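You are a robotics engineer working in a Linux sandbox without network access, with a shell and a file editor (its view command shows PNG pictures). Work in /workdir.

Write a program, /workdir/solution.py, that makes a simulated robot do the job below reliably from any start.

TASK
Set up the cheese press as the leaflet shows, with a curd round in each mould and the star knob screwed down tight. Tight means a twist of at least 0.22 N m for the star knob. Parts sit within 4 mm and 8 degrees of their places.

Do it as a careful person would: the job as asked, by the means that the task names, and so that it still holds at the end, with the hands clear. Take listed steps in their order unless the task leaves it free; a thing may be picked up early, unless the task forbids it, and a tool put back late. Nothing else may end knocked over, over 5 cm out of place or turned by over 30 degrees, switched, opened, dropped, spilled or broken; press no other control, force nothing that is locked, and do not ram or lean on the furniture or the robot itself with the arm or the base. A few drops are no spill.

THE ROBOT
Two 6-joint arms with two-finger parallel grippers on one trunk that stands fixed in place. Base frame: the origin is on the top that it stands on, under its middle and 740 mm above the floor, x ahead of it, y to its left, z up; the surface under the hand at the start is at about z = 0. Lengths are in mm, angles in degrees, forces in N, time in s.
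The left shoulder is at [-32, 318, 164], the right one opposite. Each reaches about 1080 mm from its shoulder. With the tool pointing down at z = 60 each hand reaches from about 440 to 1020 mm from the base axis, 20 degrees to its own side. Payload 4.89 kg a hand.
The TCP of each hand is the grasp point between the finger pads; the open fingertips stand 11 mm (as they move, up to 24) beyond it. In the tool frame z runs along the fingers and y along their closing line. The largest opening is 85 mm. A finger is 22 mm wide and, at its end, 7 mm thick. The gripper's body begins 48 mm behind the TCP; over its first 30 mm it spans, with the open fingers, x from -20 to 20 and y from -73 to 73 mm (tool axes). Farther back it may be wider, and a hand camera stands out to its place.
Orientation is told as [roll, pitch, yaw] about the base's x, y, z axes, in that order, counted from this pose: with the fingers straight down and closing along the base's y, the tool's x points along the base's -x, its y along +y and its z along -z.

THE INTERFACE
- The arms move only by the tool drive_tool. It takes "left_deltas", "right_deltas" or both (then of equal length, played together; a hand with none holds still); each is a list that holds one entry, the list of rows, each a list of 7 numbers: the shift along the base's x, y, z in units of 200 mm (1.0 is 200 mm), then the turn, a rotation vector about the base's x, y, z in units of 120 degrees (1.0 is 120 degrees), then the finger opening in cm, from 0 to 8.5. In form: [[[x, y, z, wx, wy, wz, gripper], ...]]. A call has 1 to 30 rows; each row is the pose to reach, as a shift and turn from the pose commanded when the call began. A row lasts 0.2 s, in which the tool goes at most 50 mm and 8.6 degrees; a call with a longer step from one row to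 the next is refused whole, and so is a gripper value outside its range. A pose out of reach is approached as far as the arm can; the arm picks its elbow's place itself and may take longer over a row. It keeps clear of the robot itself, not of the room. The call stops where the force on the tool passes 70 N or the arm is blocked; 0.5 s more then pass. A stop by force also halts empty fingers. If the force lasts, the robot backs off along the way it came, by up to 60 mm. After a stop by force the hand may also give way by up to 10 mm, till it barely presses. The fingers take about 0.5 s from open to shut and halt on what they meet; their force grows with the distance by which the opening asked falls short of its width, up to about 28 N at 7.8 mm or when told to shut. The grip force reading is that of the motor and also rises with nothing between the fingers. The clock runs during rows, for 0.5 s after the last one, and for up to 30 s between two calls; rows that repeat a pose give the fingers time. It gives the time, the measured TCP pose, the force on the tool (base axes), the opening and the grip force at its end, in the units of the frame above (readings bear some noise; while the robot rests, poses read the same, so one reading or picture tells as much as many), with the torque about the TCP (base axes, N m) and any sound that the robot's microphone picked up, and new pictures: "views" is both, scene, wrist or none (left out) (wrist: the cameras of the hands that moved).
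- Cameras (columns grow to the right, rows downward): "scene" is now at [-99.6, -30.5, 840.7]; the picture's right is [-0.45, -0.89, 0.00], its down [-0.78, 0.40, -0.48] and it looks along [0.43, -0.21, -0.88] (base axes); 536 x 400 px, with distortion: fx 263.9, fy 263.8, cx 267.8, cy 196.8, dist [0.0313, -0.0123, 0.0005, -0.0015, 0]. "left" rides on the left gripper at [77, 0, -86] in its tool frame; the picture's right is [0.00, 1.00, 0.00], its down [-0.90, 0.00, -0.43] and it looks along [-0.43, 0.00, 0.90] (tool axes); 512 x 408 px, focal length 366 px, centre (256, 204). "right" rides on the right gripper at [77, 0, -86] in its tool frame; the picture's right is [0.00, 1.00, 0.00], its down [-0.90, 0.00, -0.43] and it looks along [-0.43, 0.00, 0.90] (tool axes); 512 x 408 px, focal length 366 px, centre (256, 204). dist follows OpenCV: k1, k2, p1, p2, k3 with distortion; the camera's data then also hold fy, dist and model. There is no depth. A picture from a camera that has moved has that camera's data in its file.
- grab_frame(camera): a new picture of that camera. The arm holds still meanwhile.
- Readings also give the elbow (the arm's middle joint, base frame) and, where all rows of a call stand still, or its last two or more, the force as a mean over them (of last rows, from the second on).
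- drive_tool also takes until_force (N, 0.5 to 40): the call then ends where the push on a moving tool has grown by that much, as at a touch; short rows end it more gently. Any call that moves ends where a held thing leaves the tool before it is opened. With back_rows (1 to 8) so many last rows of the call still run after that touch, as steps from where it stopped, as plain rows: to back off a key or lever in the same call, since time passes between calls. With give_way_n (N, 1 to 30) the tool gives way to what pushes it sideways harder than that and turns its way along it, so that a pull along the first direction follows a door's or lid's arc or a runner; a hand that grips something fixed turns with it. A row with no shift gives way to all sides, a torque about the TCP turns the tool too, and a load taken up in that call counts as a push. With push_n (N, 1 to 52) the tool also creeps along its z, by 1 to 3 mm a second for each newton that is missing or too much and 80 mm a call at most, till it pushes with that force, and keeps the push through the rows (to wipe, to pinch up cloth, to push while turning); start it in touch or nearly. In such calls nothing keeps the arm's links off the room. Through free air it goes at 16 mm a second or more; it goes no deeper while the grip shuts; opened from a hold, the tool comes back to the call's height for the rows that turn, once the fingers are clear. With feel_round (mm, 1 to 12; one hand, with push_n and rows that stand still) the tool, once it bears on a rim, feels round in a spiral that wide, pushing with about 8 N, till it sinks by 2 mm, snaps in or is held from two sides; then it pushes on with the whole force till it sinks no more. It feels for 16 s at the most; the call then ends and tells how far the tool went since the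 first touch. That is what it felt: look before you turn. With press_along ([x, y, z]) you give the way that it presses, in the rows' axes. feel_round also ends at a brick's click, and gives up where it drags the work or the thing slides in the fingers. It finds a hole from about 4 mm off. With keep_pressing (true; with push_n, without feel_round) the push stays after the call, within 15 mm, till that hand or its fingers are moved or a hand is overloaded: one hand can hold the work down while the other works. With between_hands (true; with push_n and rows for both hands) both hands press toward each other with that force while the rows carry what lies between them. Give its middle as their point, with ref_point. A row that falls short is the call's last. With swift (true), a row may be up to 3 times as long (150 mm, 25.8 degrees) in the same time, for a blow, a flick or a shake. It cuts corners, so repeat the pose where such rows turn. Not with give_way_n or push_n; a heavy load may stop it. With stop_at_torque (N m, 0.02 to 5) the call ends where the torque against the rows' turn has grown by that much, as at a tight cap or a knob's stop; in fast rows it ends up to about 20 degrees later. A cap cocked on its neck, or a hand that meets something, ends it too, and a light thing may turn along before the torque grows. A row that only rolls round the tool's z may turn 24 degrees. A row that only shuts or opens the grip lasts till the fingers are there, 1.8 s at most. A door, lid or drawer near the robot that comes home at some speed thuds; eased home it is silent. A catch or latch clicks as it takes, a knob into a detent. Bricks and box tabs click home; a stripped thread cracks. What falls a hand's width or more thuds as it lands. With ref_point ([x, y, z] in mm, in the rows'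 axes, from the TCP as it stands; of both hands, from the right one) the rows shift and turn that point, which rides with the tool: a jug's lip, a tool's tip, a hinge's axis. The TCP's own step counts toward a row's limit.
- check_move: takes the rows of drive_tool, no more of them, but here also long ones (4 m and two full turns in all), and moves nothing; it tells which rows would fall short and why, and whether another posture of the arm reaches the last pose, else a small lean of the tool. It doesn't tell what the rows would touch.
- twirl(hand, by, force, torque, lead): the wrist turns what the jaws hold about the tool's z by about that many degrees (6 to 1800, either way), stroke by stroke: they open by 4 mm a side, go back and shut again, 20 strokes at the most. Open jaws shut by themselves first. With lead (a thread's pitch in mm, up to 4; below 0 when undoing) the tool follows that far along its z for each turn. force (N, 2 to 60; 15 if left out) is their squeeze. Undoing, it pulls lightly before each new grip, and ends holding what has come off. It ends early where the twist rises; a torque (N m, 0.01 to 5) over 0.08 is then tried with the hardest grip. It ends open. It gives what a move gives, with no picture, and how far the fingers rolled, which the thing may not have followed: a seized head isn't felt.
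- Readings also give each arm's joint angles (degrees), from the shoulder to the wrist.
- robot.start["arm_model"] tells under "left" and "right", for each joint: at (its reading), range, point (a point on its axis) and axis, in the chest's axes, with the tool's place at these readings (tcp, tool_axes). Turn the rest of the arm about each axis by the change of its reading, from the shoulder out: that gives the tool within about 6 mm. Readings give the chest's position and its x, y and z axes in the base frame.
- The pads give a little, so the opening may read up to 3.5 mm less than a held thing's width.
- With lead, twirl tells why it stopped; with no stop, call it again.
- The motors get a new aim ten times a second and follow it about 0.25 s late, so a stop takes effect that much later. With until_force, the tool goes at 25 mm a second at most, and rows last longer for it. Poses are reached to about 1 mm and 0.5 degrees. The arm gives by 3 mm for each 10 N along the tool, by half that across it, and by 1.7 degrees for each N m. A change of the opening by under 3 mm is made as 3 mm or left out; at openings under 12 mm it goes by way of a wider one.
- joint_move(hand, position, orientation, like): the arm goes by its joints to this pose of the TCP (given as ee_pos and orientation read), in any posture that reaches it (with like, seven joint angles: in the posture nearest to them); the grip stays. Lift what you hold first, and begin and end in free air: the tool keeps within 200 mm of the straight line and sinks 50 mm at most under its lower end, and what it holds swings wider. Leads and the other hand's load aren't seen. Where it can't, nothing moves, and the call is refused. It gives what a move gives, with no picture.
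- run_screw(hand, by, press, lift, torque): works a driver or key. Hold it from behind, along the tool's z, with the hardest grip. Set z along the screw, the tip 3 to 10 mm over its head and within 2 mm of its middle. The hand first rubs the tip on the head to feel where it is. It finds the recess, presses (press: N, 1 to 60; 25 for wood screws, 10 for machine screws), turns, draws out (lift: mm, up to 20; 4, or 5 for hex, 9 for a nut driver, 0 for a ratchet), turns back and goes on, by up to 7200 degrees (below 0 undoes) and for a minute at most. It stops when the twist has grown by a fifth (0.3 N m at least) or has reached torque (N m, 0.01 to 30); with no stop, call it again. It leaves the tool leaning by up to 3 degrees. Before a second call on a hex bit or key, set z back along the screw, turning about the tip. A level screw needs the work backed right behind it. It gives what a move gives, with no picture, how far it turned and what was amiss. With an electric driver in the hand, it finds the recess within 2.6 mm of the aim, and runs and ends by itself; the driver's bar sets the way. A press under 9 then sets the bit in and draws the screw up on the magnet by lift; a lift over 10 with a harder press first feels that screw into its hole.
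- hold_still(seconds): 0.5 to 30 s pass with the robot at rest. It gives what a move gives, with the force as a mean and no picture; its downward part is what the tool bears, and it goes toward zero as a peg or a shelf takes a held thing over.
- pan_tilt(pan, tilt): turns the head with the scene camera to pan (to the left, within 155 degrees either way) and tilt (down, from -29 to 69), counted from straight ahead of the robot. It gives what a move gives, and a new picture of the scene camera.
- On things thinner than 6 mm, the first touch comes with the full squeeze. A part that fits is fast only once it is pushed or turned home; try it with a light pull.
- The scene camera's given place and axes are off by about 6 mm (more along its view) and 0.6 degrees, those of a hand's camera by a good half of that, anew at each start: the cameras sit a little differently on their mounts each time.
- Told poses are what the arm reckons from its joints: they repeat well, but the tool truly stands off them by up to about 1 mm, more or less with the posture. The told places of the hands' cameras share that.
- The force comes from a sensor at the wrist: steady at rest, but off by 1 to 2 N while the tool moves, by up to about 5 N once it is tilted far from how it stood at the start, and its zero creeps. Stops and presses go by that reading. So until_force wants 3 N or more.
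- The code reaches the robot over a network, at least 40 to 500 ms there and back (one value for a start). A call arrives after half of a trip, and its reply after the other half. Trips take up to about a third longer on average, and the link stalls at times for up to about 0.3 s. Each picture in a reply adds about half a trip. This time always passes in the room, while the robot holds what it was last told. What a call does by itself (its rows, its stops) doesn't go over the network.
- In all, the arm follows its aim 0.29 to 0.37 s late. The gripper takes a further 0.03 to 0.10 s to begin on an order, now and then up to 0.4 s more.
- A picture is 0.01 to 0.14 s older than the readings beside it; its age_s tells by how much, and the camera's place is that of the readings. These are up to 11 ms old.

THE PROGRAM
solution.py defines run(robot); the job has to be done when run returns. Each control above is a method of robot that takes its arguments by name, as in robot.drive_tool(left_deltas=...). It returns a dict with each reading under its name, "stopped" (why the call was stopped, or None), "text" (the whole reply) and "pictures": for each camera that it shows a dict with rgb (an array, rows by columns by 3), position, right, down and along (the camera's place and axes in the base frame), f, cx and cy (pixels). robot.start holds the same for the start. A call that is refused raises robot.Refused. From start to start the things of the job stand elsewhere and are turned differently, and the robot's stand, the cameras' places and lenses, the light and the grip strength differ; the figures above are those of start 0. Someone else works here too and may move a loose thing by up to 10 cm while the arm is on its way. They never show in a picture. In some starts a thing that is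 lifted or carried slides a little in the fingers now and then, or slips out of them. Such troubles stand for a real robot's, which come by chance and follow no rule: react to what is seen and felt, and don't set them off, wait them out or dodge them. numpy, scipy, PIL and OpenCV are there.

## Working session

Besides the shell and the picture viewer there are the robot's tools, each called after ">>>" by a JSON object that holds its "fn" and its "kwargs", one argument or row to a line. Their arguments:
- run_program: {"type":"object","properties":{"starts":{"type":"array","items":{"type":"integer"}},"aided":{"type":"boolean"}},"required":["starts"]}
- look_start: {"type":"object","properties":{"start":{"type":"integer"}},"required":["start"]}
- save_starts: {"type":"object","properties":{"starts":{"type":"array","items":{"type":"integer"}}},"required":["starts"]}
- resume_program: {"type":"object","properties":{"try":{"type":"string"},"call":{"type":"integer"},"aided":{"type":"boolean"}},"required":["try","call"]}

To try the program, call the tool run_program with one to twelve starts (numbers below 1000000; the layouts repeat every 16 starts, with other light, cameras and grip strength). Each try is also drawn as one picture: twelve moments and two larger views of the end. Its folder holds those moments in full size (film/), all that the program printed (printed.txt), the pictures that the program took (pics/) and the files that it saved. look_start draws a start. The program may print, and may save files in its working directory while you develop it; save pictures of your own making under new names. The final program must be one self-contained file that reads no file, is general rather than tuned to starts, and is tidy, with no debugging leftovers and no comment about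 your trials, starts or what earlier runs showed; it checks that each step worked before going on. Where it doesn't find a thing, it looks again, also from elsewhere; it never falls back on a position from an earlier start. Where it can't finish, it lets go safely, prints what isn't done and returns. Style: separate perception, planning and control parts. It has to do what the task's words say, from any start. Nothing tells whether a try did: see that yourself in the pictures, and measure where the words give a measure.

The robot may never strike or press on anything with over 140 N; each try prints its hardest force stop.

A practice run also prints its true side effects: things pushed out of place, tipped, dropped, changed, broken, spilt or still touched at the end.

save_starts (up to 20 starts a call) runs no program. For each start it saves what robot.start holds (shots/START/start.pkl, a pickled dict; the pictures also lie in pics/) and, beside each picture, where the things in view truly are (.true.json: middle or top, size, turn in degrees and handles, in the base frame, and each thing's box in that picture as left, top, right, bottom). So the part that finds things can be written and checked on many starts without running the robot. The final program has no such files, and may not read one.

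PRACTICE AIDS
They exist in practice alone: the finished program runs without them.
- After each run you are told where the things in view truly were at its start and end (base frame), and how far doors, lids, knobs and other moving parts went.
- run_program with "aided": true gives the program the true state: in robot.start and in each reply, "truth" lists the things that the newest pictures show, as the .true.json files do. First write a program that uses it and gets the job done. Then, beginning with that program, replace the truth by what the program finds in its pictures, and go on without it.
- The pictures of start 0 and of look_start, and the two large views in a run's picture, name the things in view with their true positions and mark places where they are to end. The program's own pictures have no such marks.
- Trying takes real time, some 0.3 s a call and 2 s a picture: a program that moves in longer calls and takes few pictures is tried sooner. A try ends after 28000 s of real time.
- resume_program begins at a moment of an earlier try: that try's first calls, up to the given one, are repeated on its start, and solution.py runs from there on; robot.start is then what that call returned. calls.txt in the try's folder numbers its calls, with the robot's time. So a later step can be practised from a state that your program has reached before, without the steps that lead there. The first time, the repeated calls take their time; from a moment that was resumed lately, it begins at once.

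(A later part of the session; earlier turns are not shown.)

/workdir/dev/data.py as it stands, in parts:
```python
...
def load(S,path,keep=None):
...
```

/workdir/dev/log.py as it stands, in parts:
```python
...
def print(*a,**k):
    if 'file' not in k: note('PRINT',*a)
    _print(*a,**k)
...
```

>>> {"fn": "run_program", "kwargs": {
  "starts": [127,130,135,140,144,149]
}}

```text
start 127: the program ran to its end; ended at 764 s after 326 calls; force stops 0; side effects: none; picture: runs/062_start127/film.png
truly, at the start (base frame, mm): drip pan middle [-4.0, -222.0, 12.0], turned -119.0 degrees; cheese mould middle [329.0, 3.0, 28.0], turned -68.0 degrees; curd round middle [517.0, -164.0, 23.0], turned 54.0 degrees; wooden follower middle [458.0, -117.0, 26.0], turned 44.0 degrees; cheese mould middle [223.0, 59.0, 28.0], turned -156.0 degrees; curd round middle [553.0, -495.0, 23.0], turned 119.0 degrees; wooden follower middle [665.0, -182.0, 26.0], turned 145.0 degrees; press bar middle [333.0, -121.0, 8.0], turned 128.0 degrees; press spring middle [436.0, -246.0, 15.0], turned -178.0 degrees; star knob middle [662.0, -438.0, 11.0], turned -176.0 degrees; leaflet middle [520.0, 146.0, 133.0], turned -64.0 degrees; cheese slate middle [411.0, -420.0, 3.0], turned -45.0 degrees; drying board middle [547.0, -330.0, 14.0], turned -45.0 degrees; press base middle [272.0, -223.0, 91.0], turned -45.0 degrees
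truly, at the end (base frame, mm): drip pan middle [271.0, -224.0, 37.0], turned -45.0 degrees; cheese mould middle [308.0, -261.0, 57.0], turned -38.0 degrees; curd round middle [234.0, -189.0, 56.0], turned 35.0 degrees; wooden follower middle [233.0, -188.0, 104.0], turned 43.0 degrees; cheese mould middle [234.0, -188.0, 57.0], turned 76.0 degrees; wooden follower middle [308.0, -261.0, 104.0], turned 145.0 degrees; press bar middle [271.0, -225.0, 120.0], turned 136.0 degrees; press spring middle [273.0, -224.0, 143.0], turned 152.0 degrees; star knob middle [271.0, -224.0, 178.0], turned 88.0 degrees; press base middle [271.0, -224.0, 91.0], turned -45.0 degrees; cheese slate middle [411.0, -420.0, 3.0], turned -45.0 degrees; drying board middle [547.0, -330.0, 14.0], turned -45.0 degrees
Setback: the mould is not between the fingers.
The press is set up and its knob is tight.

start 130: the program ran to its end; ended at 827 s after 318 calls; force stops 0; side effects: none; picture: runs/062_start130/film.png
truly, at the start (base frame, mm): drip pan middle [-3.0, -179.0, 12.0], turned 52.0 degrees; cheese mould middle [348.0, -186.0, 28.0], turned 25.0 degrees; curd round middle [558.0, -535.0, 23.0], turned 84.0 degrees; wooden follower middle [478.0, -243.0, 26.0], turned -67.0 degrees; cheese mould middle [384.0, -47.0, 28.0], turned 151.0 degrees; curd round middle [222.0, -542.0, 23.0], turned 122.0 degrees; wooden follower middle [658.0, -325.0, 26.0], turned -148.0 degrees; press bar middle [178.0, -69.0, 8.0], turned -167.0 degrees; press spring middle [433.0, -396.0, 15.0], turned -169.0 degrees; star knob middle [381.0, -449.0, 17.0], turned 2.0 degrees; leaflet middle [592.0, 103.0, 133.0], turned -32.0 degrees; press base middle [272.0, -294.0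, 91.0], turned -45.0 degrees
truly, at the end (base frame, mm): drip pan middle [271.0, -296.0, 37.0], turned -46.0 degrees; cheese mould middle [307.0, -333.0, 57.0], turned -23.0 degrees; curd round middle [308.0, -331.0, 55.0], turned 57.0 degrees; wooden follower middle [308.0, -332.0, 104.0], turned -23.0 degrees; cheese mould middle [236.0, -258.0, 57.0], turned 120.0 degrees; curd round middle [236.0, -257.0, 55.0], turned -104.0 degrees; wooden follower middle [236.0, -258.0, 104.0], turned -138.0 degrees; press bar middle [271.0, -295.0, 120.0], turned 134.0 degrees; press spring middle [270.0, -296.0, 143.0], turned -140.0 degrees; thrust washer middle [271.0, -295.0, 163.0], turned -173.0 degrees; star knob middle [271.0, -295.0, 178.0], turned -100.0 degrees; press base middle [271.0, -295.0, 91.0], turned -46.0 degrees; cheese slate middle [411.0, -490.0, 3.0], turned -45.0 degrees; drying board middle [547.0, -400.0, 14.0], turned -45.0 degrees
The press is set up and its knob is tight.

start 135: the program ran to its end; ended at 885 s after 346 calls; force stops 0; side effects: none; picture: runs/062_start135/film.png
truly, at the start (base frame, mm): drip pan middle [0.0, -229.0, 12.0], turned -89.0 degrees; cheese mould middle [228.0, 116.0, 28.0], turned -71.0 degrees; wooden follower middle [480.0, -168.0, 26.0], turned 90.0 degrees; cheese mould middle [180.0, -7.0, 28.0], turned -169.0 degrees; curd round middle [603.0, -480.0, 23.0], turned 175.0 degrees; wooden follower middle [493.0, -384.0, 26.0], turned -46.0 degrees; press bar middle [317.0, -124.0, 8.0], turned -45.0 degrees; press spring middle [667.0, -261.0, 15.0], turned -22.0 degrees; thrust washer middle [415.0, -94.0, 5.0], turned -81.0 degrees; star knob middle [340.0, -594.0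, 11.0], turned 49.0 degrees; leaflet middle [614.0, 39.0, 133.0], turned -47.0 degrees; cheese slate middle [411.0, -420.0, 3.0], turned -45.0 degrees; drying board middle [547.0, -330.0, 14.0], turned -45.0 degrees; press base middle [271.0, -224.0, 91.0], turned -45.0 degrees
truly, at the end (base frame, mm): drip pan middle [271.0, -223.0, 37.0], turned -45.0 degrees; cheese mould middle [235.0, -187.0, 57.0], turned -161.0 degrees; curd round middle [307.0, -259.0, 56.0], turned -13.0 degrees; wooden follower middle [308.0, -259.0, 104.0], turned 120.0 degrees; cheese mould middle [308.0, -259.0, 57.0], turned -46.0 degrees; curd round middle [237.0, -187.0, 55.0], turned -141.0 degrees; wooden follower middle [234.0, -187.0, 104.0], turned -16.0 degrees; press bar middle [271.0, -224.0, 120.0], turned -44.0 degrees; press spring middle [272.0, -224.0, 143.0], turned 7.0 degrees; star knob middle [271.0, -224.0, 178.0], turned -6.0 degrees; press base middle [271.0, -224.0, 91.0], turned -45.0 degrees; cheese slate middle [411.0, -420.0, 3.0], turned -45.0 degrees; drying board middle [547.0, -330.0, 14.0], turned -45.0 degrees
A rest was left out: there is no free way for the right arm.
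A rest was left out: there is no free way for the right arm.
A rest was left out: there is no free way for the right arm.
Setback: the left arm was stopped: stopped in row 5 (left hand): the held thing left the tool; the commanded pose is now the measured one.
Setback: the mould has slipped out of the fingers.
The press is set up and its knob is tight.

start 140: the program ran to its end; ended at 887 s after 317 calls; force stops 0; side effects: none; picture: runs/062_start140/film.png
truly, at the start (base frame, mm): drip pan middle [16.0, -240.0, 12.0], turned 128.0 degrees; cheese mould middle [88.0, 149.0, 28.0], turned -132.0 degrees; curd round middle [368.0, -372.0, 29.0], turned -48.0 degrees; wooden follower middle [424.0, -312.0, 26.0], turned -45.0 degrees; cheese mould middle [198.0, -9.0, 28.0], turned -93.0 degrees; curd round middle [482.0, -445.0, 29.0], turned 91.0 degrees; wooden follower middle [573.0, -121.0, 26.0], turned 172.0 degrees; press bar middle [438.0, -124.0, 8.0], turned -67.0 degrees; press spring middle [372.0, -161.0, 15.0], turned 59.0 degrees; star knob middle [538.0, -544.0, 11.0], turned 74.0 degrees; leaflet middle [682.0, 102.0, 133.0], turned -45.0 degrees; press base middle [272.0, -223.0, 91.0], turned -45.0 degrees; drying board middle [547.0, -330.0, 14.0], turned -45.0 degrees; cheese slate middle [411.0, -420.0, 3.0], turned -45.0 degrees
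truly, at the end (base frame, mm): drip pan middle [270.0, -224.0, 37.0], turned 134.0 degrees; cheese mould middle [306.0, -260.0, 57.0], turned 32.0 degrees; wooden follower middle [306.0, -260.0, 104.0], turned -30.0 degrees; cheese mould middle [234.0, -186.0, 57.0], turned -62.0 degrees; curd round middle [238.0, -186.0, 55.0], turned -177.0 degrees; wooden follower middle [234.0, -187.0, 104.0], turned 141.0 degrees; press bar middle [271.0, -224.0, 120.0], turned -45.0 degrees; press spring middle [271.0, -226.0, 143.0], turned 58.0 degrees; thrust washer middle [271.0, -223.0, 163.0], turned -122.0 degrees; star knob middle [271.0, -224.0, 178.0], turned -12.0 degrees; press base middle [271.0, -224.0, 91.0], turned -45.0 degrees; cheese slate middle [411.0, -420.0, 3.0], turned -45.0 degrees; drying board middle [547.0, -330.0, 14.0], turned -45.0 degrees
The press is set up and its knob is tight.

start 144: the program ran to its end; ended at 859 s after 333 calls; force stops 0; side effects: none; picture: runs/062_start144/film.png
truly, at the start (base frame, mm): drip pan middle [60.0, -118.0, 12.0], turned 53.0 degrees; cheese mould middle [268.0, -57.0, 28.0], turned -157.0 degrees; curd round middle [384.0, -526.0, 29.0], turned -169.0 degrees; wooden follower middle [420.0, -155.0, 26.0], turned 22.0 degrees; cheese mould middle [303.0, 35.0, 28.0], turned 138.0 degrees; curd round middle [690.0, -471.0, 23.0], turned 179.0 degrees; wooden follower middle [598.0, -561.0, 26.0], turned 71.0 degrees; press bar middle [358.0, -102.0, 8.0], turned 38.0 degrees; press spring middle [363.0, -217.0, 15.0], turned -99.0 degrees; thrust washer middle [436.0, -573.0, 11.0], turned -108.0 degrees; star knob middle [465.0, -336.0, 11.0], turned -60.0 degrees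; leaflet middle [705.0, -54.0, 133.0], turned -44.0 degrees; cheese slate middle [399.0, -516.0, 3.0], turned -40.0 degrees; drying board middle [561.0, -376.0, 14.0], turned -35.0 degrees; press base middle [272.0, -294.0, 91.0], turned -45.0 degrees
truly, at the end (base frame, mm): drip pan middle [270.0, -293.0, 37.0], turned 135.0 degrees; cheese mould middle [233.0, -256.0, 57.0], turned -123.0 degrees; wooden follower middle [234.0, -256.0, 104.0], turned 7.0 degrees; cheese mould middle [308.0, -331.0, 57.0], turned -162.0 degrees; wooden follower middle [308.0, -332.0, 104.0], turned 116.0 degrees; press bar middle [272.0, -294.0, 120.0], turned -46.0 degrees; press spring middle [272.0, -295.0, 143.0], turned -40.0 degrees; star knob middle [271.0, -294.0, 178.0], turned 158.0 degrees; press base middle [271.0, -294.0, 91.0], turned -45.0 degrees; cheese slate middle [399.0, -516.0, 3.0], turned -40.0 degrees; drying board middle [561.0, -376.0, 14.0], turned -35.0 degrees
A rest was left out: there is no free way for the right arm.
A rest was left out: there is no free way for the right arm.
A rest was left out: there is no free way for the right arm.
The press is set up and its knob is tight.

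start 149: the program ran to its end; ended at 863 s after 327 calls; force stops 0; side effects: none; picture: runs/062_start149/film.png
truly, at the start (base frame, mm): drip pan middle [115.0, 160.0, 12.0], turned -124.0 degrees; cheese mould middle [-94.0, -59.0, 28.0], turned 120.0 degrees; curd round middle [441.0, -474.0, 23.0], turned 104.0 degrees; wooden follower middle [610.0, -339.0, 26.0], turned -63.0 degrees; cheese mould middle [286.0, 9.0, 28.0], turned 53.0 degrees; wooden follower middle [594.0, -190.0, 26.0], turned 176.0 degrees; press bar middle [38.0, -184.0, 8.0], turned -47.0 degrees; press spring middle [316.0, -94.0, 15.0], turned 80.0 degrees; thrust washer middle [407.0, -132.0, 13.0], turned 156.0 degrees; star knob middle [383.0, -284.0, 11.0], turned -162.0 degrees; leaflet middle [567.0, 206.0, 133.0], turned -56.0 degrees; drying board middle [449.0, -207.0, 14.0], turned -42.0 degrees; cheese slate middle [340.0, -349.0, 3.0], turned -45.0 degrees
truly, at the end (base frame, mm): drip pan middle [201.0, -152.0, 37.0], turned 135.0 degrees; cheese mould middle [165.0, -116.0, 57.0], turned 30.0 degrees; curd round middle [166.0, -114.0, 55.0], turned 124.0 degrees; wooden follower middle [164.0, -116.0, 104.0], turned -18.0 degrees; cheese mould middle [238.0, -188.0, 57.0], turned -97.0 degrees; wooden follower middle [238.0, -188.0, 104.0], turned 161.0 degrees; press bar middle [201.0, -152.0, 120.0], turned -44.0 degrees; press spring middle [202.0, -151.0, 143.0], turned 4.0 degrees; star knob middle [201.0, -152.0, 178.0], turned 54.0 degrees; press base middle [201.0, -152.0, 91.0], turned -45.0 degrees; cheese slate middle [340.0, -349.0, 3.0], turned -45.0 degrees; drying board middle [449.0, -207.0, 14.0], turned -42.0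 degrees
A viewpoint was left out: there is no free way for the left arm.
A viewpoint was left out: there is no free way for the left arm.
A viewpoint was left out: there is no free way for the left arm.
A viewpoint was left out: there is no free way for the left arm.
The press is set up and its knob is tight.
```

```bash
cd /workdir; ls runs/062_start127 runs/062_start127/film; ls runs/062_start127/pics | tail -5; tail -12 runs/062_start127/calls.txt | cut -c1-260
```

```text
runs/062_start127:
calls.txt
film
film.png
pics
printed.txt
solution.py

runs/062_start127/film:
00_0s.png
01_25s.png
02_54s.png
03_84s.png
04_110s.png
05_176s.png
06_235s.png
07_296s.png
08_369s.png
09_457s.png
10_565s.png
11_764s.png
346_right.png
349_right.json
349_right.png
367_right.json
367_right.png
315 588.8 s drive_tool
316 654.6 s twirl
317 655.4 s drive_tool
318 719.2 s twirl
319 720.0 s drive_tool
320 745.5 s twirl
321 746.4 s drive_tool
322 758.8 s twirl
323 759.7 s drive_tool
324 760.9 s drive_tool
325 761.0 s grab_frame
326 764.1 s drive_tool
```

```bash
cd /workdir; cat > dev/ends.py <<'E'
import sys,glob,cv2,numpy as np
ims=[]
for d in sorted(glob.glob(f'/workdir/runs/{sys.argv[1]}_*')):
    f=sorted(glob.glob(d+'/pics/*.png'))[-1]
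    im=cv2.resize(cv2.imread(f),(512,408));cv2.putText(im,d.split('_start')[1],(10,30),0,1,(0,255,255),2);ims.append(im)
while len(ims)%3: ims.append(np.zeros_like(ims[0]))
cv2.imwrite('/workdir/view/a.png',np.vstack([np.hstack(ims[i:i+3]) for i in range(0,len(ims),3)]))
E
python3 dev/ends.py 062; sed -n '/^def tighten/,/^def /p;/    def tighten/,/    def /p' solution.py | head -70
```

```text
    def tighten(self, hand):
        """Screws the knob down until the twist has twice risen to what is tight."""
        arms, post, stops = self.arms, self.press.base.pose[:2, 3], 0
        for angle in (360, *[1800] * 8):
            stopped = arms.twirl(hand, angle, TIGHT, THREAD_LEAD)
            stops = stops + 1 if stopped and "torque asked" in stopped else 0
            if stops == 2:
                return
            pose = arms.pose(hand)
            arms.line(hand, shift(*post, pose[2, 3]) @ pointing_down(yaw_of(pose) + 180))
        raise Trouble("the knob does not get tight")

    def confirm(self, hand, kind, side):
```

View /workdir/view/a.png

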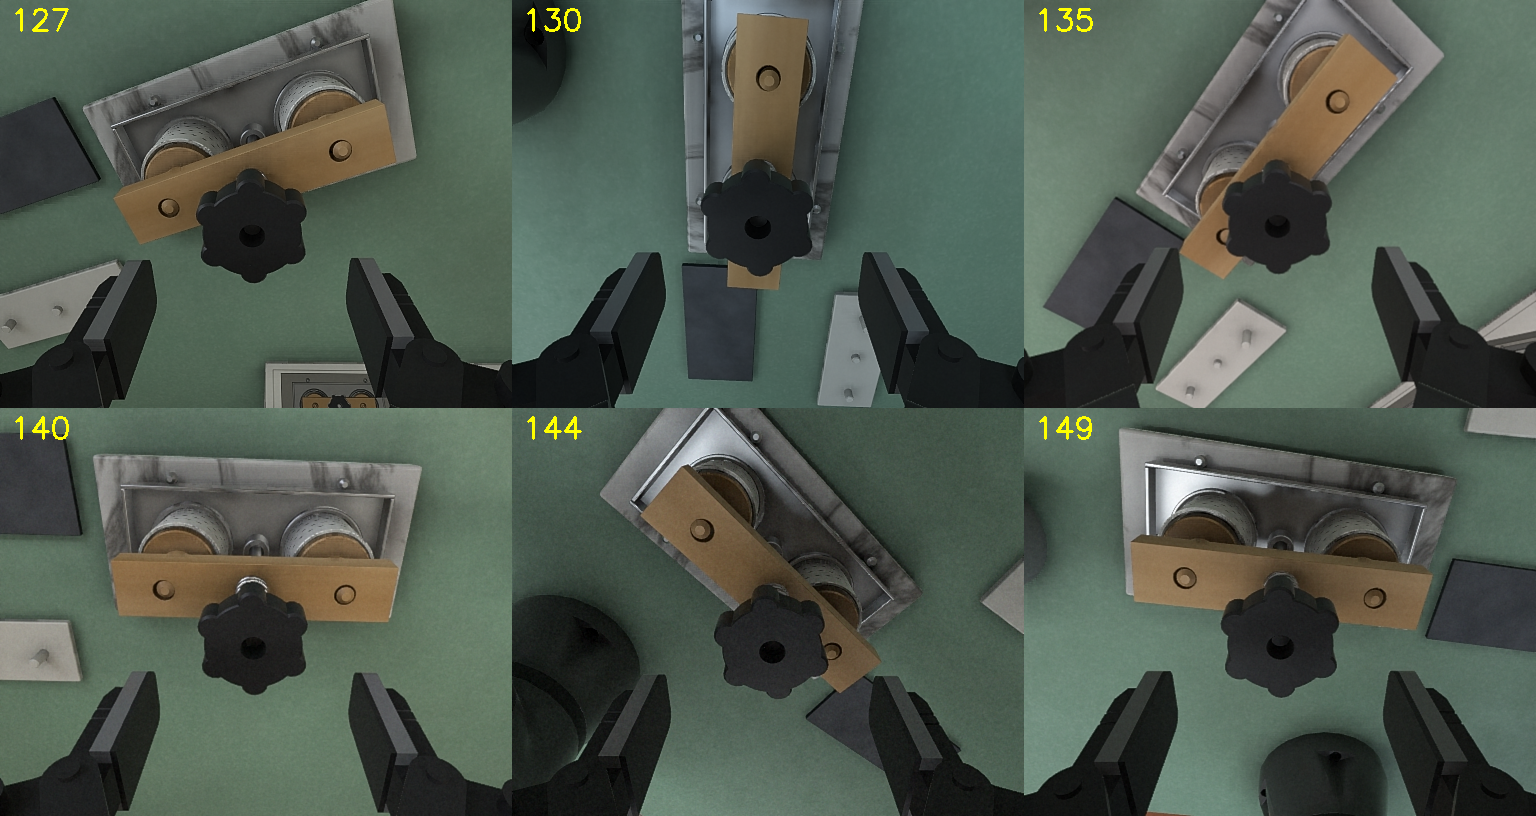

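>>> {"fn": "run_program", "kwargs": {
  "starts": [147,152,154,157,161,164]
}}

```text
start 147: the program ran to its end; ended at 1703 s after 718 calls; force stops 0; side effects: none; picture: runs/063_start147/film.png
truly, at the start (base frame, mm): drip pan middle [71.0, -96.0, 12.0], turned 53.0 degrees; cheese mould middle [347.0, -108.0, 28.0], turned -162.0 degrees; curd round middle [316.0, -572.0, 23.0], turned -156.0 degrees; wooden follower middle [534.0, -185.0, 26.0], turned -33.0 degrees; cheese mould middle [251.0, -17.0, 28.0], turned 33.0 degrees; curd round middle [604.0, -240.0, 23.0], turned 176.0 degrees; wooden follower middle [392.0, -523.0, 26.0], turned 79.0 degrees; press bar middle [170.0, -342.0, 8.0], turned -58.0 degrees; press spring middle [400.0, -428.0, 9.0], turned 137.0 degrees; thrust washer middle [518.0, -328.0, 13.0], turned -144.0 degrees; star knob middle [644.0, -449.0, 11.0], turned 92.0 degrees; leaflet middle [567.0, 105.0, 133.0], turned -27.0 degrees; cheese slate middle [444.0, -392.0, 3.0], turned -42.0 degrees; press base middle [272.0, -223.0, 91.0], turned -45.0 degrees; drying board middle [510.0, -289.0, 14.0], turned -48.0 degrees
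truly, at the end (base frame, mm): drip pan middle [271.0, -223.0, 37.0], turned 136.0 degrees; cheese mould middle [235.0, -187.0, 57.0], turned -43.0 degrees; wooden follower middle [310.0, -259.0, 105.0], turned -49.0 degrees; cheese mould middle [309.0, -259.0, 57.0], turned -147.0 degrees; wooden follower middle [235.0, -187.0, 105.0], turned 142.0 degrees; press bar middle [272.0, -223.0, 121.0], turned -44.0 degrees; press spring middle [273.0, -224.0, 144.0], turned 166.0 degrees; thrust washer middle [272.0, -223.0, 163.0], turned 140.0 degrees; star knob middle [375.0, -342.0, 21.0], turned 3.0 degrees; mortar middle [1071.0, -266.0, 45.0], turned 25.0 degrees
Setback: the left arm fell short.
A rest was left out: there is no free way for the right arm.
A rest was left out: there is no free way for the right arm.
A rest was left out: there is no free way for the right arm.
Setback: the left arm fell short.
Setback: the right arm was stopped: stopped in row 8 (right hand): the held thing left the tool; the commanded pose is now the measured one.
Setback: the knob has slipped out of the fingers.
A viewpoint was left out: there is no free way for the right arm.
A viewpoint was left out: there is no free way for the right arm.
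A viewpoint was left out: there is no free way for the right arm.
A viewpoint was left out: there is no free way for the right arm.
A viewpoint was left out: there is no free way for the right arm.
A viewpoint was left out: there is no free way for the right arm.
A viewpoint was left out: there is no free way for the right arm.
A viewpoint was left out: there is no free way for the right arm.
Setback: the knob was not found.
Setback: the knob was not found.
Setback: the knob was not found.
Setback: the knob was not found.
Stopped: the knob could not be fitted. Not done: knob.

start 152: the program ran to its end; ended at 902 s after 326 calls; force stops 0; side effects: none; picture: runs/063_start152/film.png
truly, at the start (base frame, mm): drip pan middle [248.0, 253.0, 12.0], turned 4.0 degrees; cheese mould middle [238.0, 366.0, 28.0], turned 82.0 degrees; curd round middle [125.0, -177.0, 29.0], turned -91.0 degrees; wooden follower middle [102.0, 14.0, 26.0], turned -83.0 degrees; cheese mould middle [467.0, 245.0, 28.0], turned -91.0 degrees; curd round middle [105.0, 95.0, 23.0], turned 159.0 degrees; wooden follower middle [260.0, -179.0, 26.0], turned -89.0 degrees; press bar middle [436.0, 36.0, 8.0], turned -145.0 degrees; press spring middle [357.0, -85.0, 15.0], turned 29.0 degrees; thrust washer middle [525.0, -255.0, 5.0], turned 8.0 degrees; star knob middle [268.0, -306.0, 11.0], turned -139.0 degrees; leaflet middle [672.0, 103.0, 133.0], turned -78.0 degrees; drying board middle [354.0, -220.0, 14.0], turned -90.0 degrees; mortar middle [769.0, -545.0, 45.0], turned -20.0 degrees; press base middle [234.0, 50.0, 91.0], turned -90.0 degrees
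truly, at the end (base frame, mm): drip pan middle [234.0, 51.0, 37.0], turned 90.0 degrees; cheese mould middle [234.0, 0.0, 57.0], turned 97.0 degrees; wooden follower middle [233.0, 103.0, 105.0], turned -84.0 degrees; cheese mould middle [234.0, 103.0, 57.0], turned 14.0 degrees; curd round middle [233.0, 103.0, 56.0], turned 170.0 degrees; wooden follower middle [234.0, -1.0, 104.0], turned -78.0 degrees; press bar middle [233.0, 50.0, 120.0], turned -90.0 degrees; star knob middle [234.0, 50.0, 178.0], turned 144.0 degrees; press base middle [234.0, 51.0, 91.0], turned -90.0 degrees; cheese slate middle [147.0, -193.0, 3.0], turned -100.0 degrees; drying board middle [354.0, -220.0, 14.0], turned -90.0 degrees
Setback: the follower is not between the fingers.
The press is set up and its knob is tight.

start 154: the program ran to its end; ended at 852 s after 338 calls; force stops 0; side effects: none; picture: runs/063_start154/film.png
truly, at the start (base frame, mm): drip pan middle [25.0, 169.0, 12.0], turned -179.0 degrees; cheese mould middle [451.0, -135.0, 28.0], turned -152.0 degrees; curd round middle [246.0, -332.0, 27.0], turned 0.0 degrees; wooden follower middle [279.0, -220.0, 26.0], turned -90.0 degrees; cheese mould middle [327.0, 200.0, 28.0], turned -83.0 degrees; curd round middle [547.0, -311.0, 23.0], turned -106.0 degrees; wooden follower middle [-4.0, -181.0, 26.0], turned 55.0 degrees; press bar middle [355.0, -44.0, 8.0], turned -91.0 degrees; thrust washer middle [426.0, -337.0, 5.0], turned 5.0 degrees; drying board middle [354.0, -320.0, 14.0], turned -90.0 degrees; press base middle [234.0, -50.0, 91.0], turned -90.0 degrees; cheese slate middle [194.0, -288.0, 3.0], turned -90.0 degrees; leaflet middle [754.0, -12.0, 133.0],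 turned -85.0 degrees
truly, at the end (base frame, mm): drip pan middle [233.0, -50.0, 37.0], turned -90.0 degrees; cheese mould middle [234.0, -103.0, 57.0], turned 163.0 degrees; wooden follower middle [234.0, -103.0, 104.0], turned -71.0 degrees; cheese mould middle [233.0, 1.0, 57.0], turned -36.0 degrees; curd round middle [233.0, 2.0, 55.0], turned -35.0 degrees; wooden follower middle [233.0, 1.0, 104.0], turned 25.0 degrees; press bar middle [234.0, -50.0, 120.0], turned -90.0 degrees; press spring middle [234.0, -52.0, 143.0], turned 90.0 degrees; star knob middle [234.0, -50.0, 178.0], turned 161.0 degrees; press base middle [234.0, -50.0, 91.0], turned -90.0 degrees; cheese slate middle [194.0, -287.0, 3.0], turned -90.0 degrees; drying board middle [354.0, -320.0, 14.0], turned -90.0 degrees
Setback: the left arm was stopped: stopped in row 7 (left hand): the held thing left the tool; the commanded pose is now the measured one.
Setback: the pan has slipped out of the fingers.
Setback: the spring is not between the fingers.
The press is set up and its knob is tight.

start 157: the program ran to its end; ended at 887 s after 326 calls; force stops 0; side effects: none; picture: runs/063_start157/film.png
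truly, at the start (base frame, mm): drip pan middle [5.0, -223.0, 12.0], turned 60.0 degrees; cheese mould middle [322.0, -92.0, 28.0], turned 39.0 degrees; curd round middle [382.0, -500.0, 29.0], turned -137.0 degrees; wooden follower middle [452.0, -227.0, 26.0], turned -55.0 degrees; cheese mould middle [165.0, -21.0, 28.0], turned -100.0 degrees; curd round middle [417.0, -565.0, 27.0], turned -10.0 degrees; wooden follower middle [597.0, -266.0, 26.0], turned 31.0 degrees; press bar middle [415.0, -133.0, 8.0], turned -114.0 degrees; press spring middle [535.0, -548.0, 15.0], turned -156.0 degrees; star knob middle [460.0, -346.0, 19.0], turned 63.0 degrees; cheese slate middle [413.0, -488.0, 3.0], turned -46.0 degrees; leaflet middle [666.0, -4.0, 133.0], turned -58.0 degrees; press base middle [272.0, -294.0, 91.0], turned -45.0 degrees; drying board middle [540.0, -385.0, 14.0], turned -38.0 degrees
truly, at the end (base frame, mm): drip pan middle [271.0, -294.0, 37.0], turned -45.0 degrees; cheese mould middle [233.0, -258.0, 57.0], turned 160.0 degrees; cheese mould middle [307.0, -330.0, 57.0], turned 95.0 degrees; wooden follower middle [234.0, -258.0, 104.0], turned 31.0 degrees; press bar middle [272.0, -294.0, 120.0], turned 136.0 degrees; press spring middle [272.0, -293.0, 143.0], turned 144.0 degrees; star knob middle [271.0, -294.0, 178.0], turned -30.0 degrees; press base middle [271.0, -294.0, 91.0], turned -45.0 degrees; cheese slate middle [413.0, -488.0, 3.0], turned -46.0 degrees; drying board middle [540.0, -385.0, 14.0], turned -38.0 degrees
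A rest was left out: there is no free way for the right arm.
A rest was left out: there is no free way for the right arm.
A rest was left out: there is no free way for the right arm.
The press is set up and its knob is tight.

start 161: the program ran to its end; ended at 1229 s after 441 calls; force stops 0; side effects: none; picture: runs/063_start161/film.png
truly, at the start (base frame, mm): drip pan middle [32.0, -204.0, 12.0], turned -123.0 degrees; cheese mould middle [386.0, -204.0, 28.0], turned 121.0 degrees; curd round middle [394.0, -618.0, 26.0], turned 140.0 degrees; wooden follower middle [357.0, -455.0, 26.0], turned -46.0 degrees; cheese mould middle [230.0, -20.0, 28.0], turned 175.0 degrees; curd round middle [296.0, -609.0, 26.0], turned -36.0 degrees; wooden follower middle [695.0, -275.0, 26.0], turned 32.0 degrees; press bar middle [358.0, -68.0, 8.0], turned -142.0 degrees; press spring middle [429.0, -102.0, 15.0], turned -50.0 degrees; thrust washer middle [522.0, -216.0, 5.0], turned 44.0 degrees; star knob middle [541.0, -562.0, 11.0], turned -142.0 degrees; leaflet middle [558.0, 143.0, 133.0], turned -33.0 degrees; press base middle [271.0, -294.0, 91.0], turned -45.0 degrees
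truly, at the end (base frame, mm): drip pan middle [270.0, -295.0, 37.0], turned -45.0 degrees; cheese mould middle [235.0, -258.0, 57.0], turned -30.0 degrees; curd round middle [236.0, -258.0, 55.0], turned 2.0 degrees; wooden follower middle [306.0, -332.0, 105.0], turned -26.0 degrees; cheese mould middle [306.0, -332.0, 57.0], turned -111.0 degrees; wooden follower middle [235.0, -258.0, 104.0], turned 31.0 degrees; press bar middle [271.0, -295.0, 120.0], turned 134.0 degrees; press spring middle [271.0, -295.0, 143.0], turned -5.0 degrees; thrust washer middle [270.0, -295.0, 163.0], turned 72.0 degrees; star knob middle [270.0, -295.0, 178.0], turned 167.0 degrees; press base middle [270.0, -295.0, 91.0], turned -45.0 degrees; cheese slate middle [313.0, -550.0, 3.0], turned -39.0 degrees; drying board middle [547.0, -400.0, 14.0], turned -45.0 degrees
Setback: the right arm was stopped: stopped in row 8 (right hand): the held thing left the tool; the commanded pose is now the measured one.
Setback: the curd has slipped out of the fingers.
Setback: the right arm was stopped: stopped in row 23 (right hand): the held thing left the tool; the commanded pose is now the measured one.
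Setback: the curd has slipped out of the fingers.
The press is set up and its knob is tight.

start 164: the program ran to its end; ended at 814 s after 323 calls; force stops 0; side effects: none; picture: runs/063_start164/film.png
truly, at the start (base frame, mm): drip pan middle [2.0, -222.0, 12.0], turned -95.0 degrees; cheese mould middle [197.0, -98.0, 28.0], turned -13.0 degrees; curd round middle [415.0, -482.0, 23.0], turned 100.0 degrees; wooden follower middle [510.0, -588.0, 26.0], turned 52.0 degrees; cheese mould middle [225.0, 15.0, 28.0], turned 166.0 degrees; curd round middle [273.0, -589.0, 29.0], turned 14.0 degrees; wooden follower middle [606.0, -307.0, 26.0], turned 175.0 degrees; press bar middle [378.0, -244.0, 8.0], turned -39.0 degrees; press spring middle [424.0, -160.0, 15.0], turned -94.0 degrees; thrust washer middle [458.0, -400.0, 5.0], turned 71.0 degrees; star knob middle [513.0, -333.0, 19.0], turned 140.0 degrees; leaflet middle [609.0, 33.0, 133.0], turned -60.0 degrees; cheese slate middle [277.0, -535.0, 3.0], turned -54.0 degrees; drying board middle [568.0, -399.0, 14.0], turned -45.0 degrees; press base middle [271.0, -294.0, 91.0], turned -45.0 degrees
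truly, at the end (base frame, mm): drip pan middle [271.0, -294.0, 37.0], turned 135.0 degrees; cheese mould middle [234.0, -258.0, 57.0], turned -148.0 degrees; curd round middle [308.0, -330.0, 55.0], turned 176.0 degrees; wooden follower middle [234.0, -259.0, 104.0], turned 97.0 degrees; cheese mould middle [308.0, -331.0, 57.0], turned 151.0 degrees; wooden follower middle [308.0, -331.0, 104.0], turned 174.0 degrees; press bar middle [271.0, -294.0, 120.0], turned -45.0 degrees; press spring middle [271.0, -295.0, 143.0], turned -126.0 degrees; thrust washer middle [272.0, -294.0, 163.0], turned 17.0 degrees; star knob middle [271.0, -294.0, 178.0], turned 38.0 degrees; press base middle [271.0, -294.0, 91.0], turned -45.0 degrees; cheese slate middle [277.0, -535.0, 3.0], turned -54.0 degrees
The press is set up and its knob is tight.
```

```bash
cd /workdir; python3 dev/ends.py 063; cmp solution.py runs/063_start164/solution.py && echo same; grep -n "^TIGHT\|TIGHT =" solution.py; grep -c twirl runs/063_*/calls.txt
```

```text
same
2322:TIGHT = 0.35
runs/063_start147/calls.txt:0
runs/063_start152/calls.txt:4
runs/063_start154/calls.txt:4
runs/063_start157/calls.txt:5
runs/063_start161/calls.txt:4
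runs/063_start164/calls.txt:4
```

View /workdir/view/a.png

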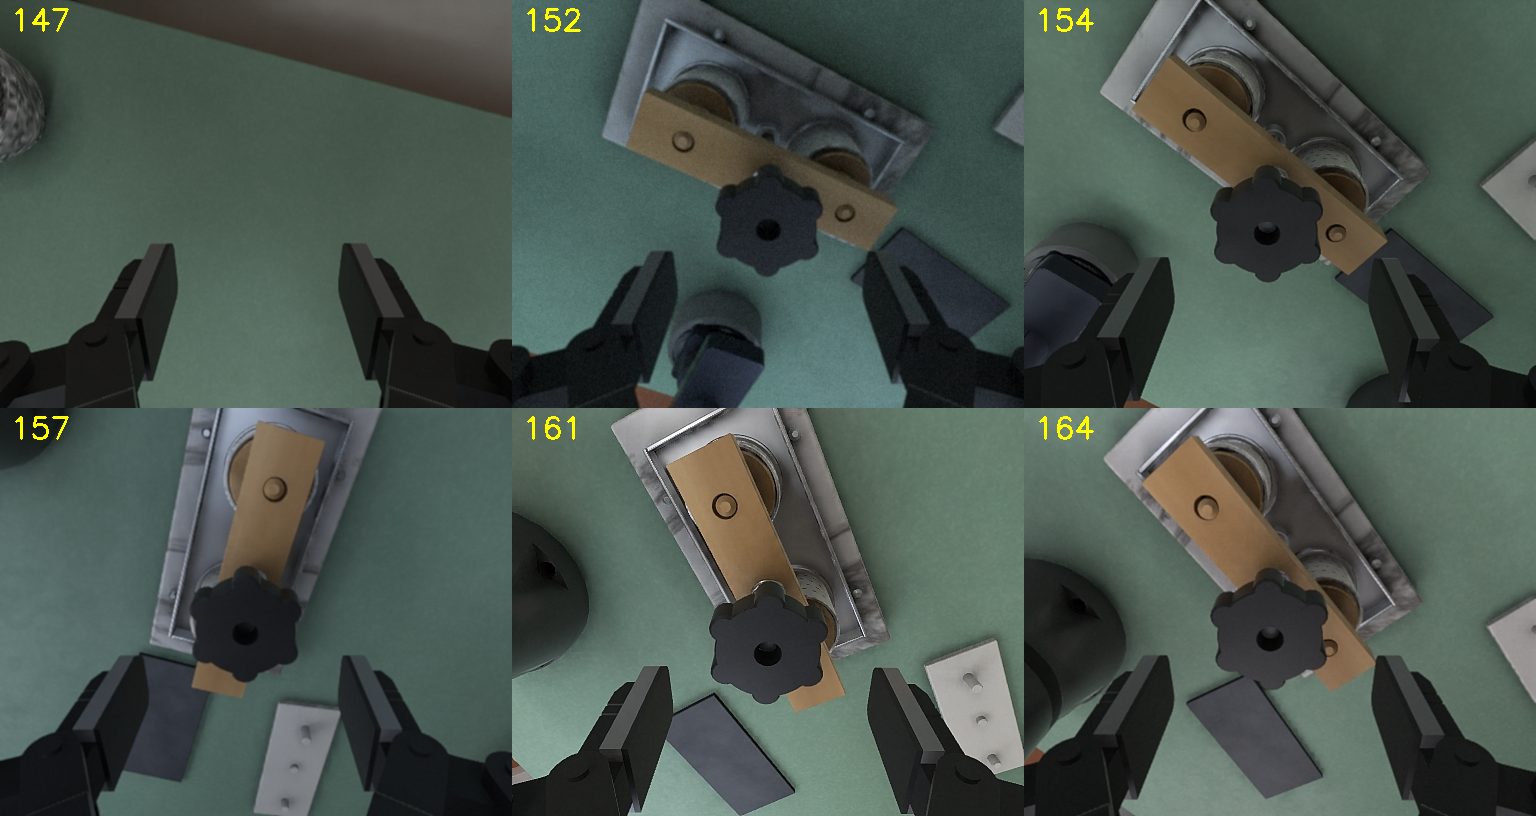

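View /workdir/runs/063_start147/film.png

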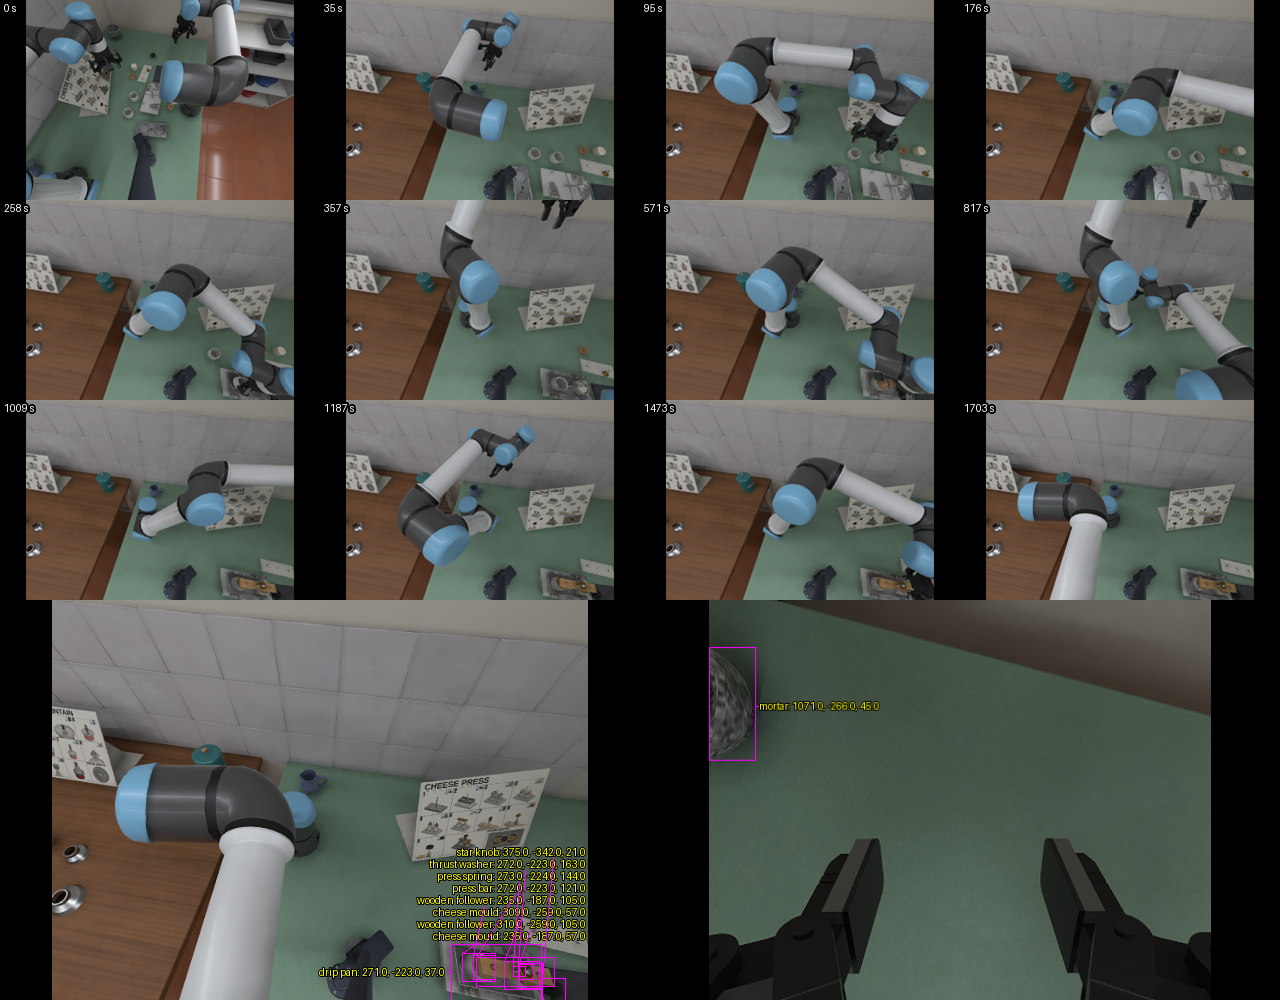

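```bash
cd /workdir; python3 - <<'E'
import glob,json,cv2,numpy as np
fs=sorted(glob.glob('runs/063_start147/pics/*.json'))
print(len(fs),json.load(open(fs[-1])).keys())
P=np.array([375,-342,21.]);c=[]
for f in fs[len(fs)//2:]:
    j=json.load(open(f))
    try:
        d=P-np.array(j['position']);z=d@j['along'];u=j['cx']+j['f']*(d@j['right'])/z;v=j['cy']+j['f']*(d@j['down'])/z
    except Exception as e: continue
    if z>0 and 70<u<440 and 60<v<260: c.append((z,f,u,v))
c.sort();ims=[]
for z,f,u,v in c[:6]:
    im=cv2.imread(f[:-4]+'png');h=60
    im=cv2.resize(im[int(v)-h:int(v)+h,int(u)-h:int(u)+h],(400,400));im=(255*(im/255)**0.6).astype('uint8');cv2.putText(im,f.split('/')[-1],(5,20),0,.6,(0,255,255),2);ims.append(im)
while len(ims)%3: ims.append(np.zeros_like(ims[0]))
cv2.imwrite('view/a.png',np.vstack([np.hstack(ims[i:i+3]) for i in range(0,len(ims),3)]))
E
```

```text
282 dict_keys(['position', 'right', 'down', 'along', 'f', 'cx', 'cy', 'age_s'])
```

View /workdir/view/a.png

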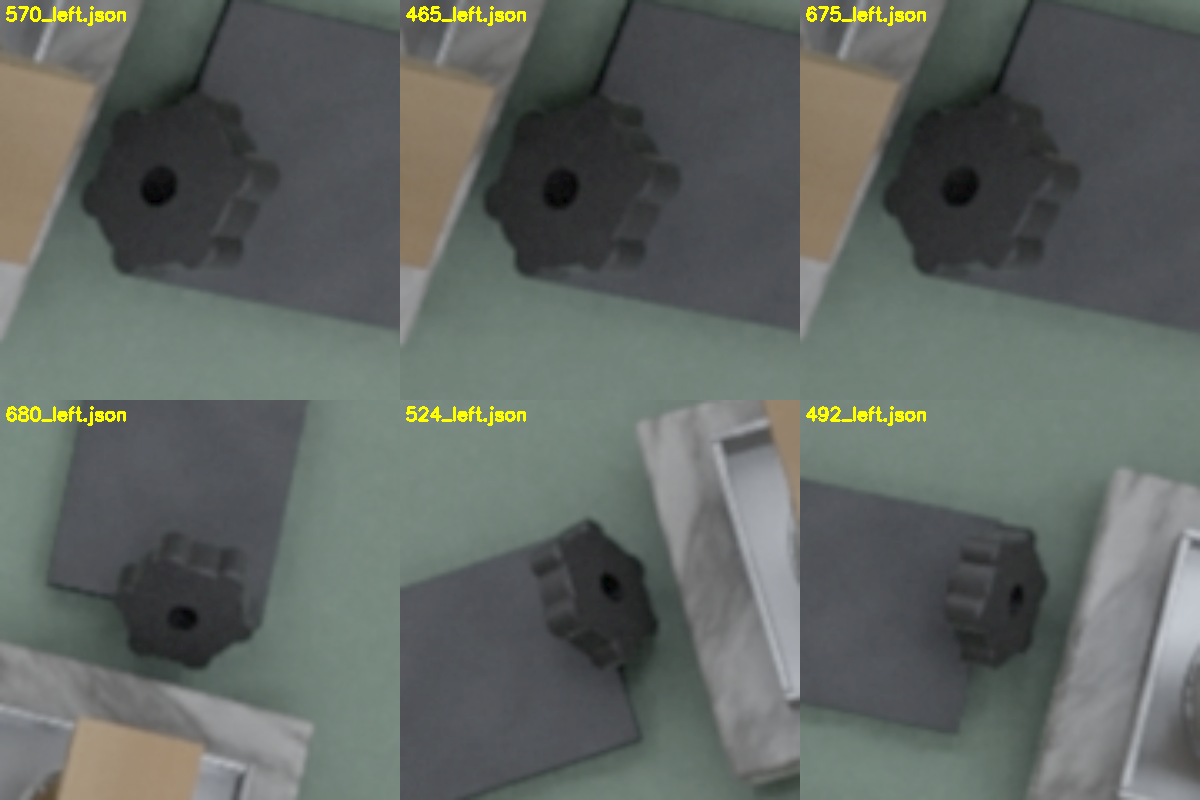

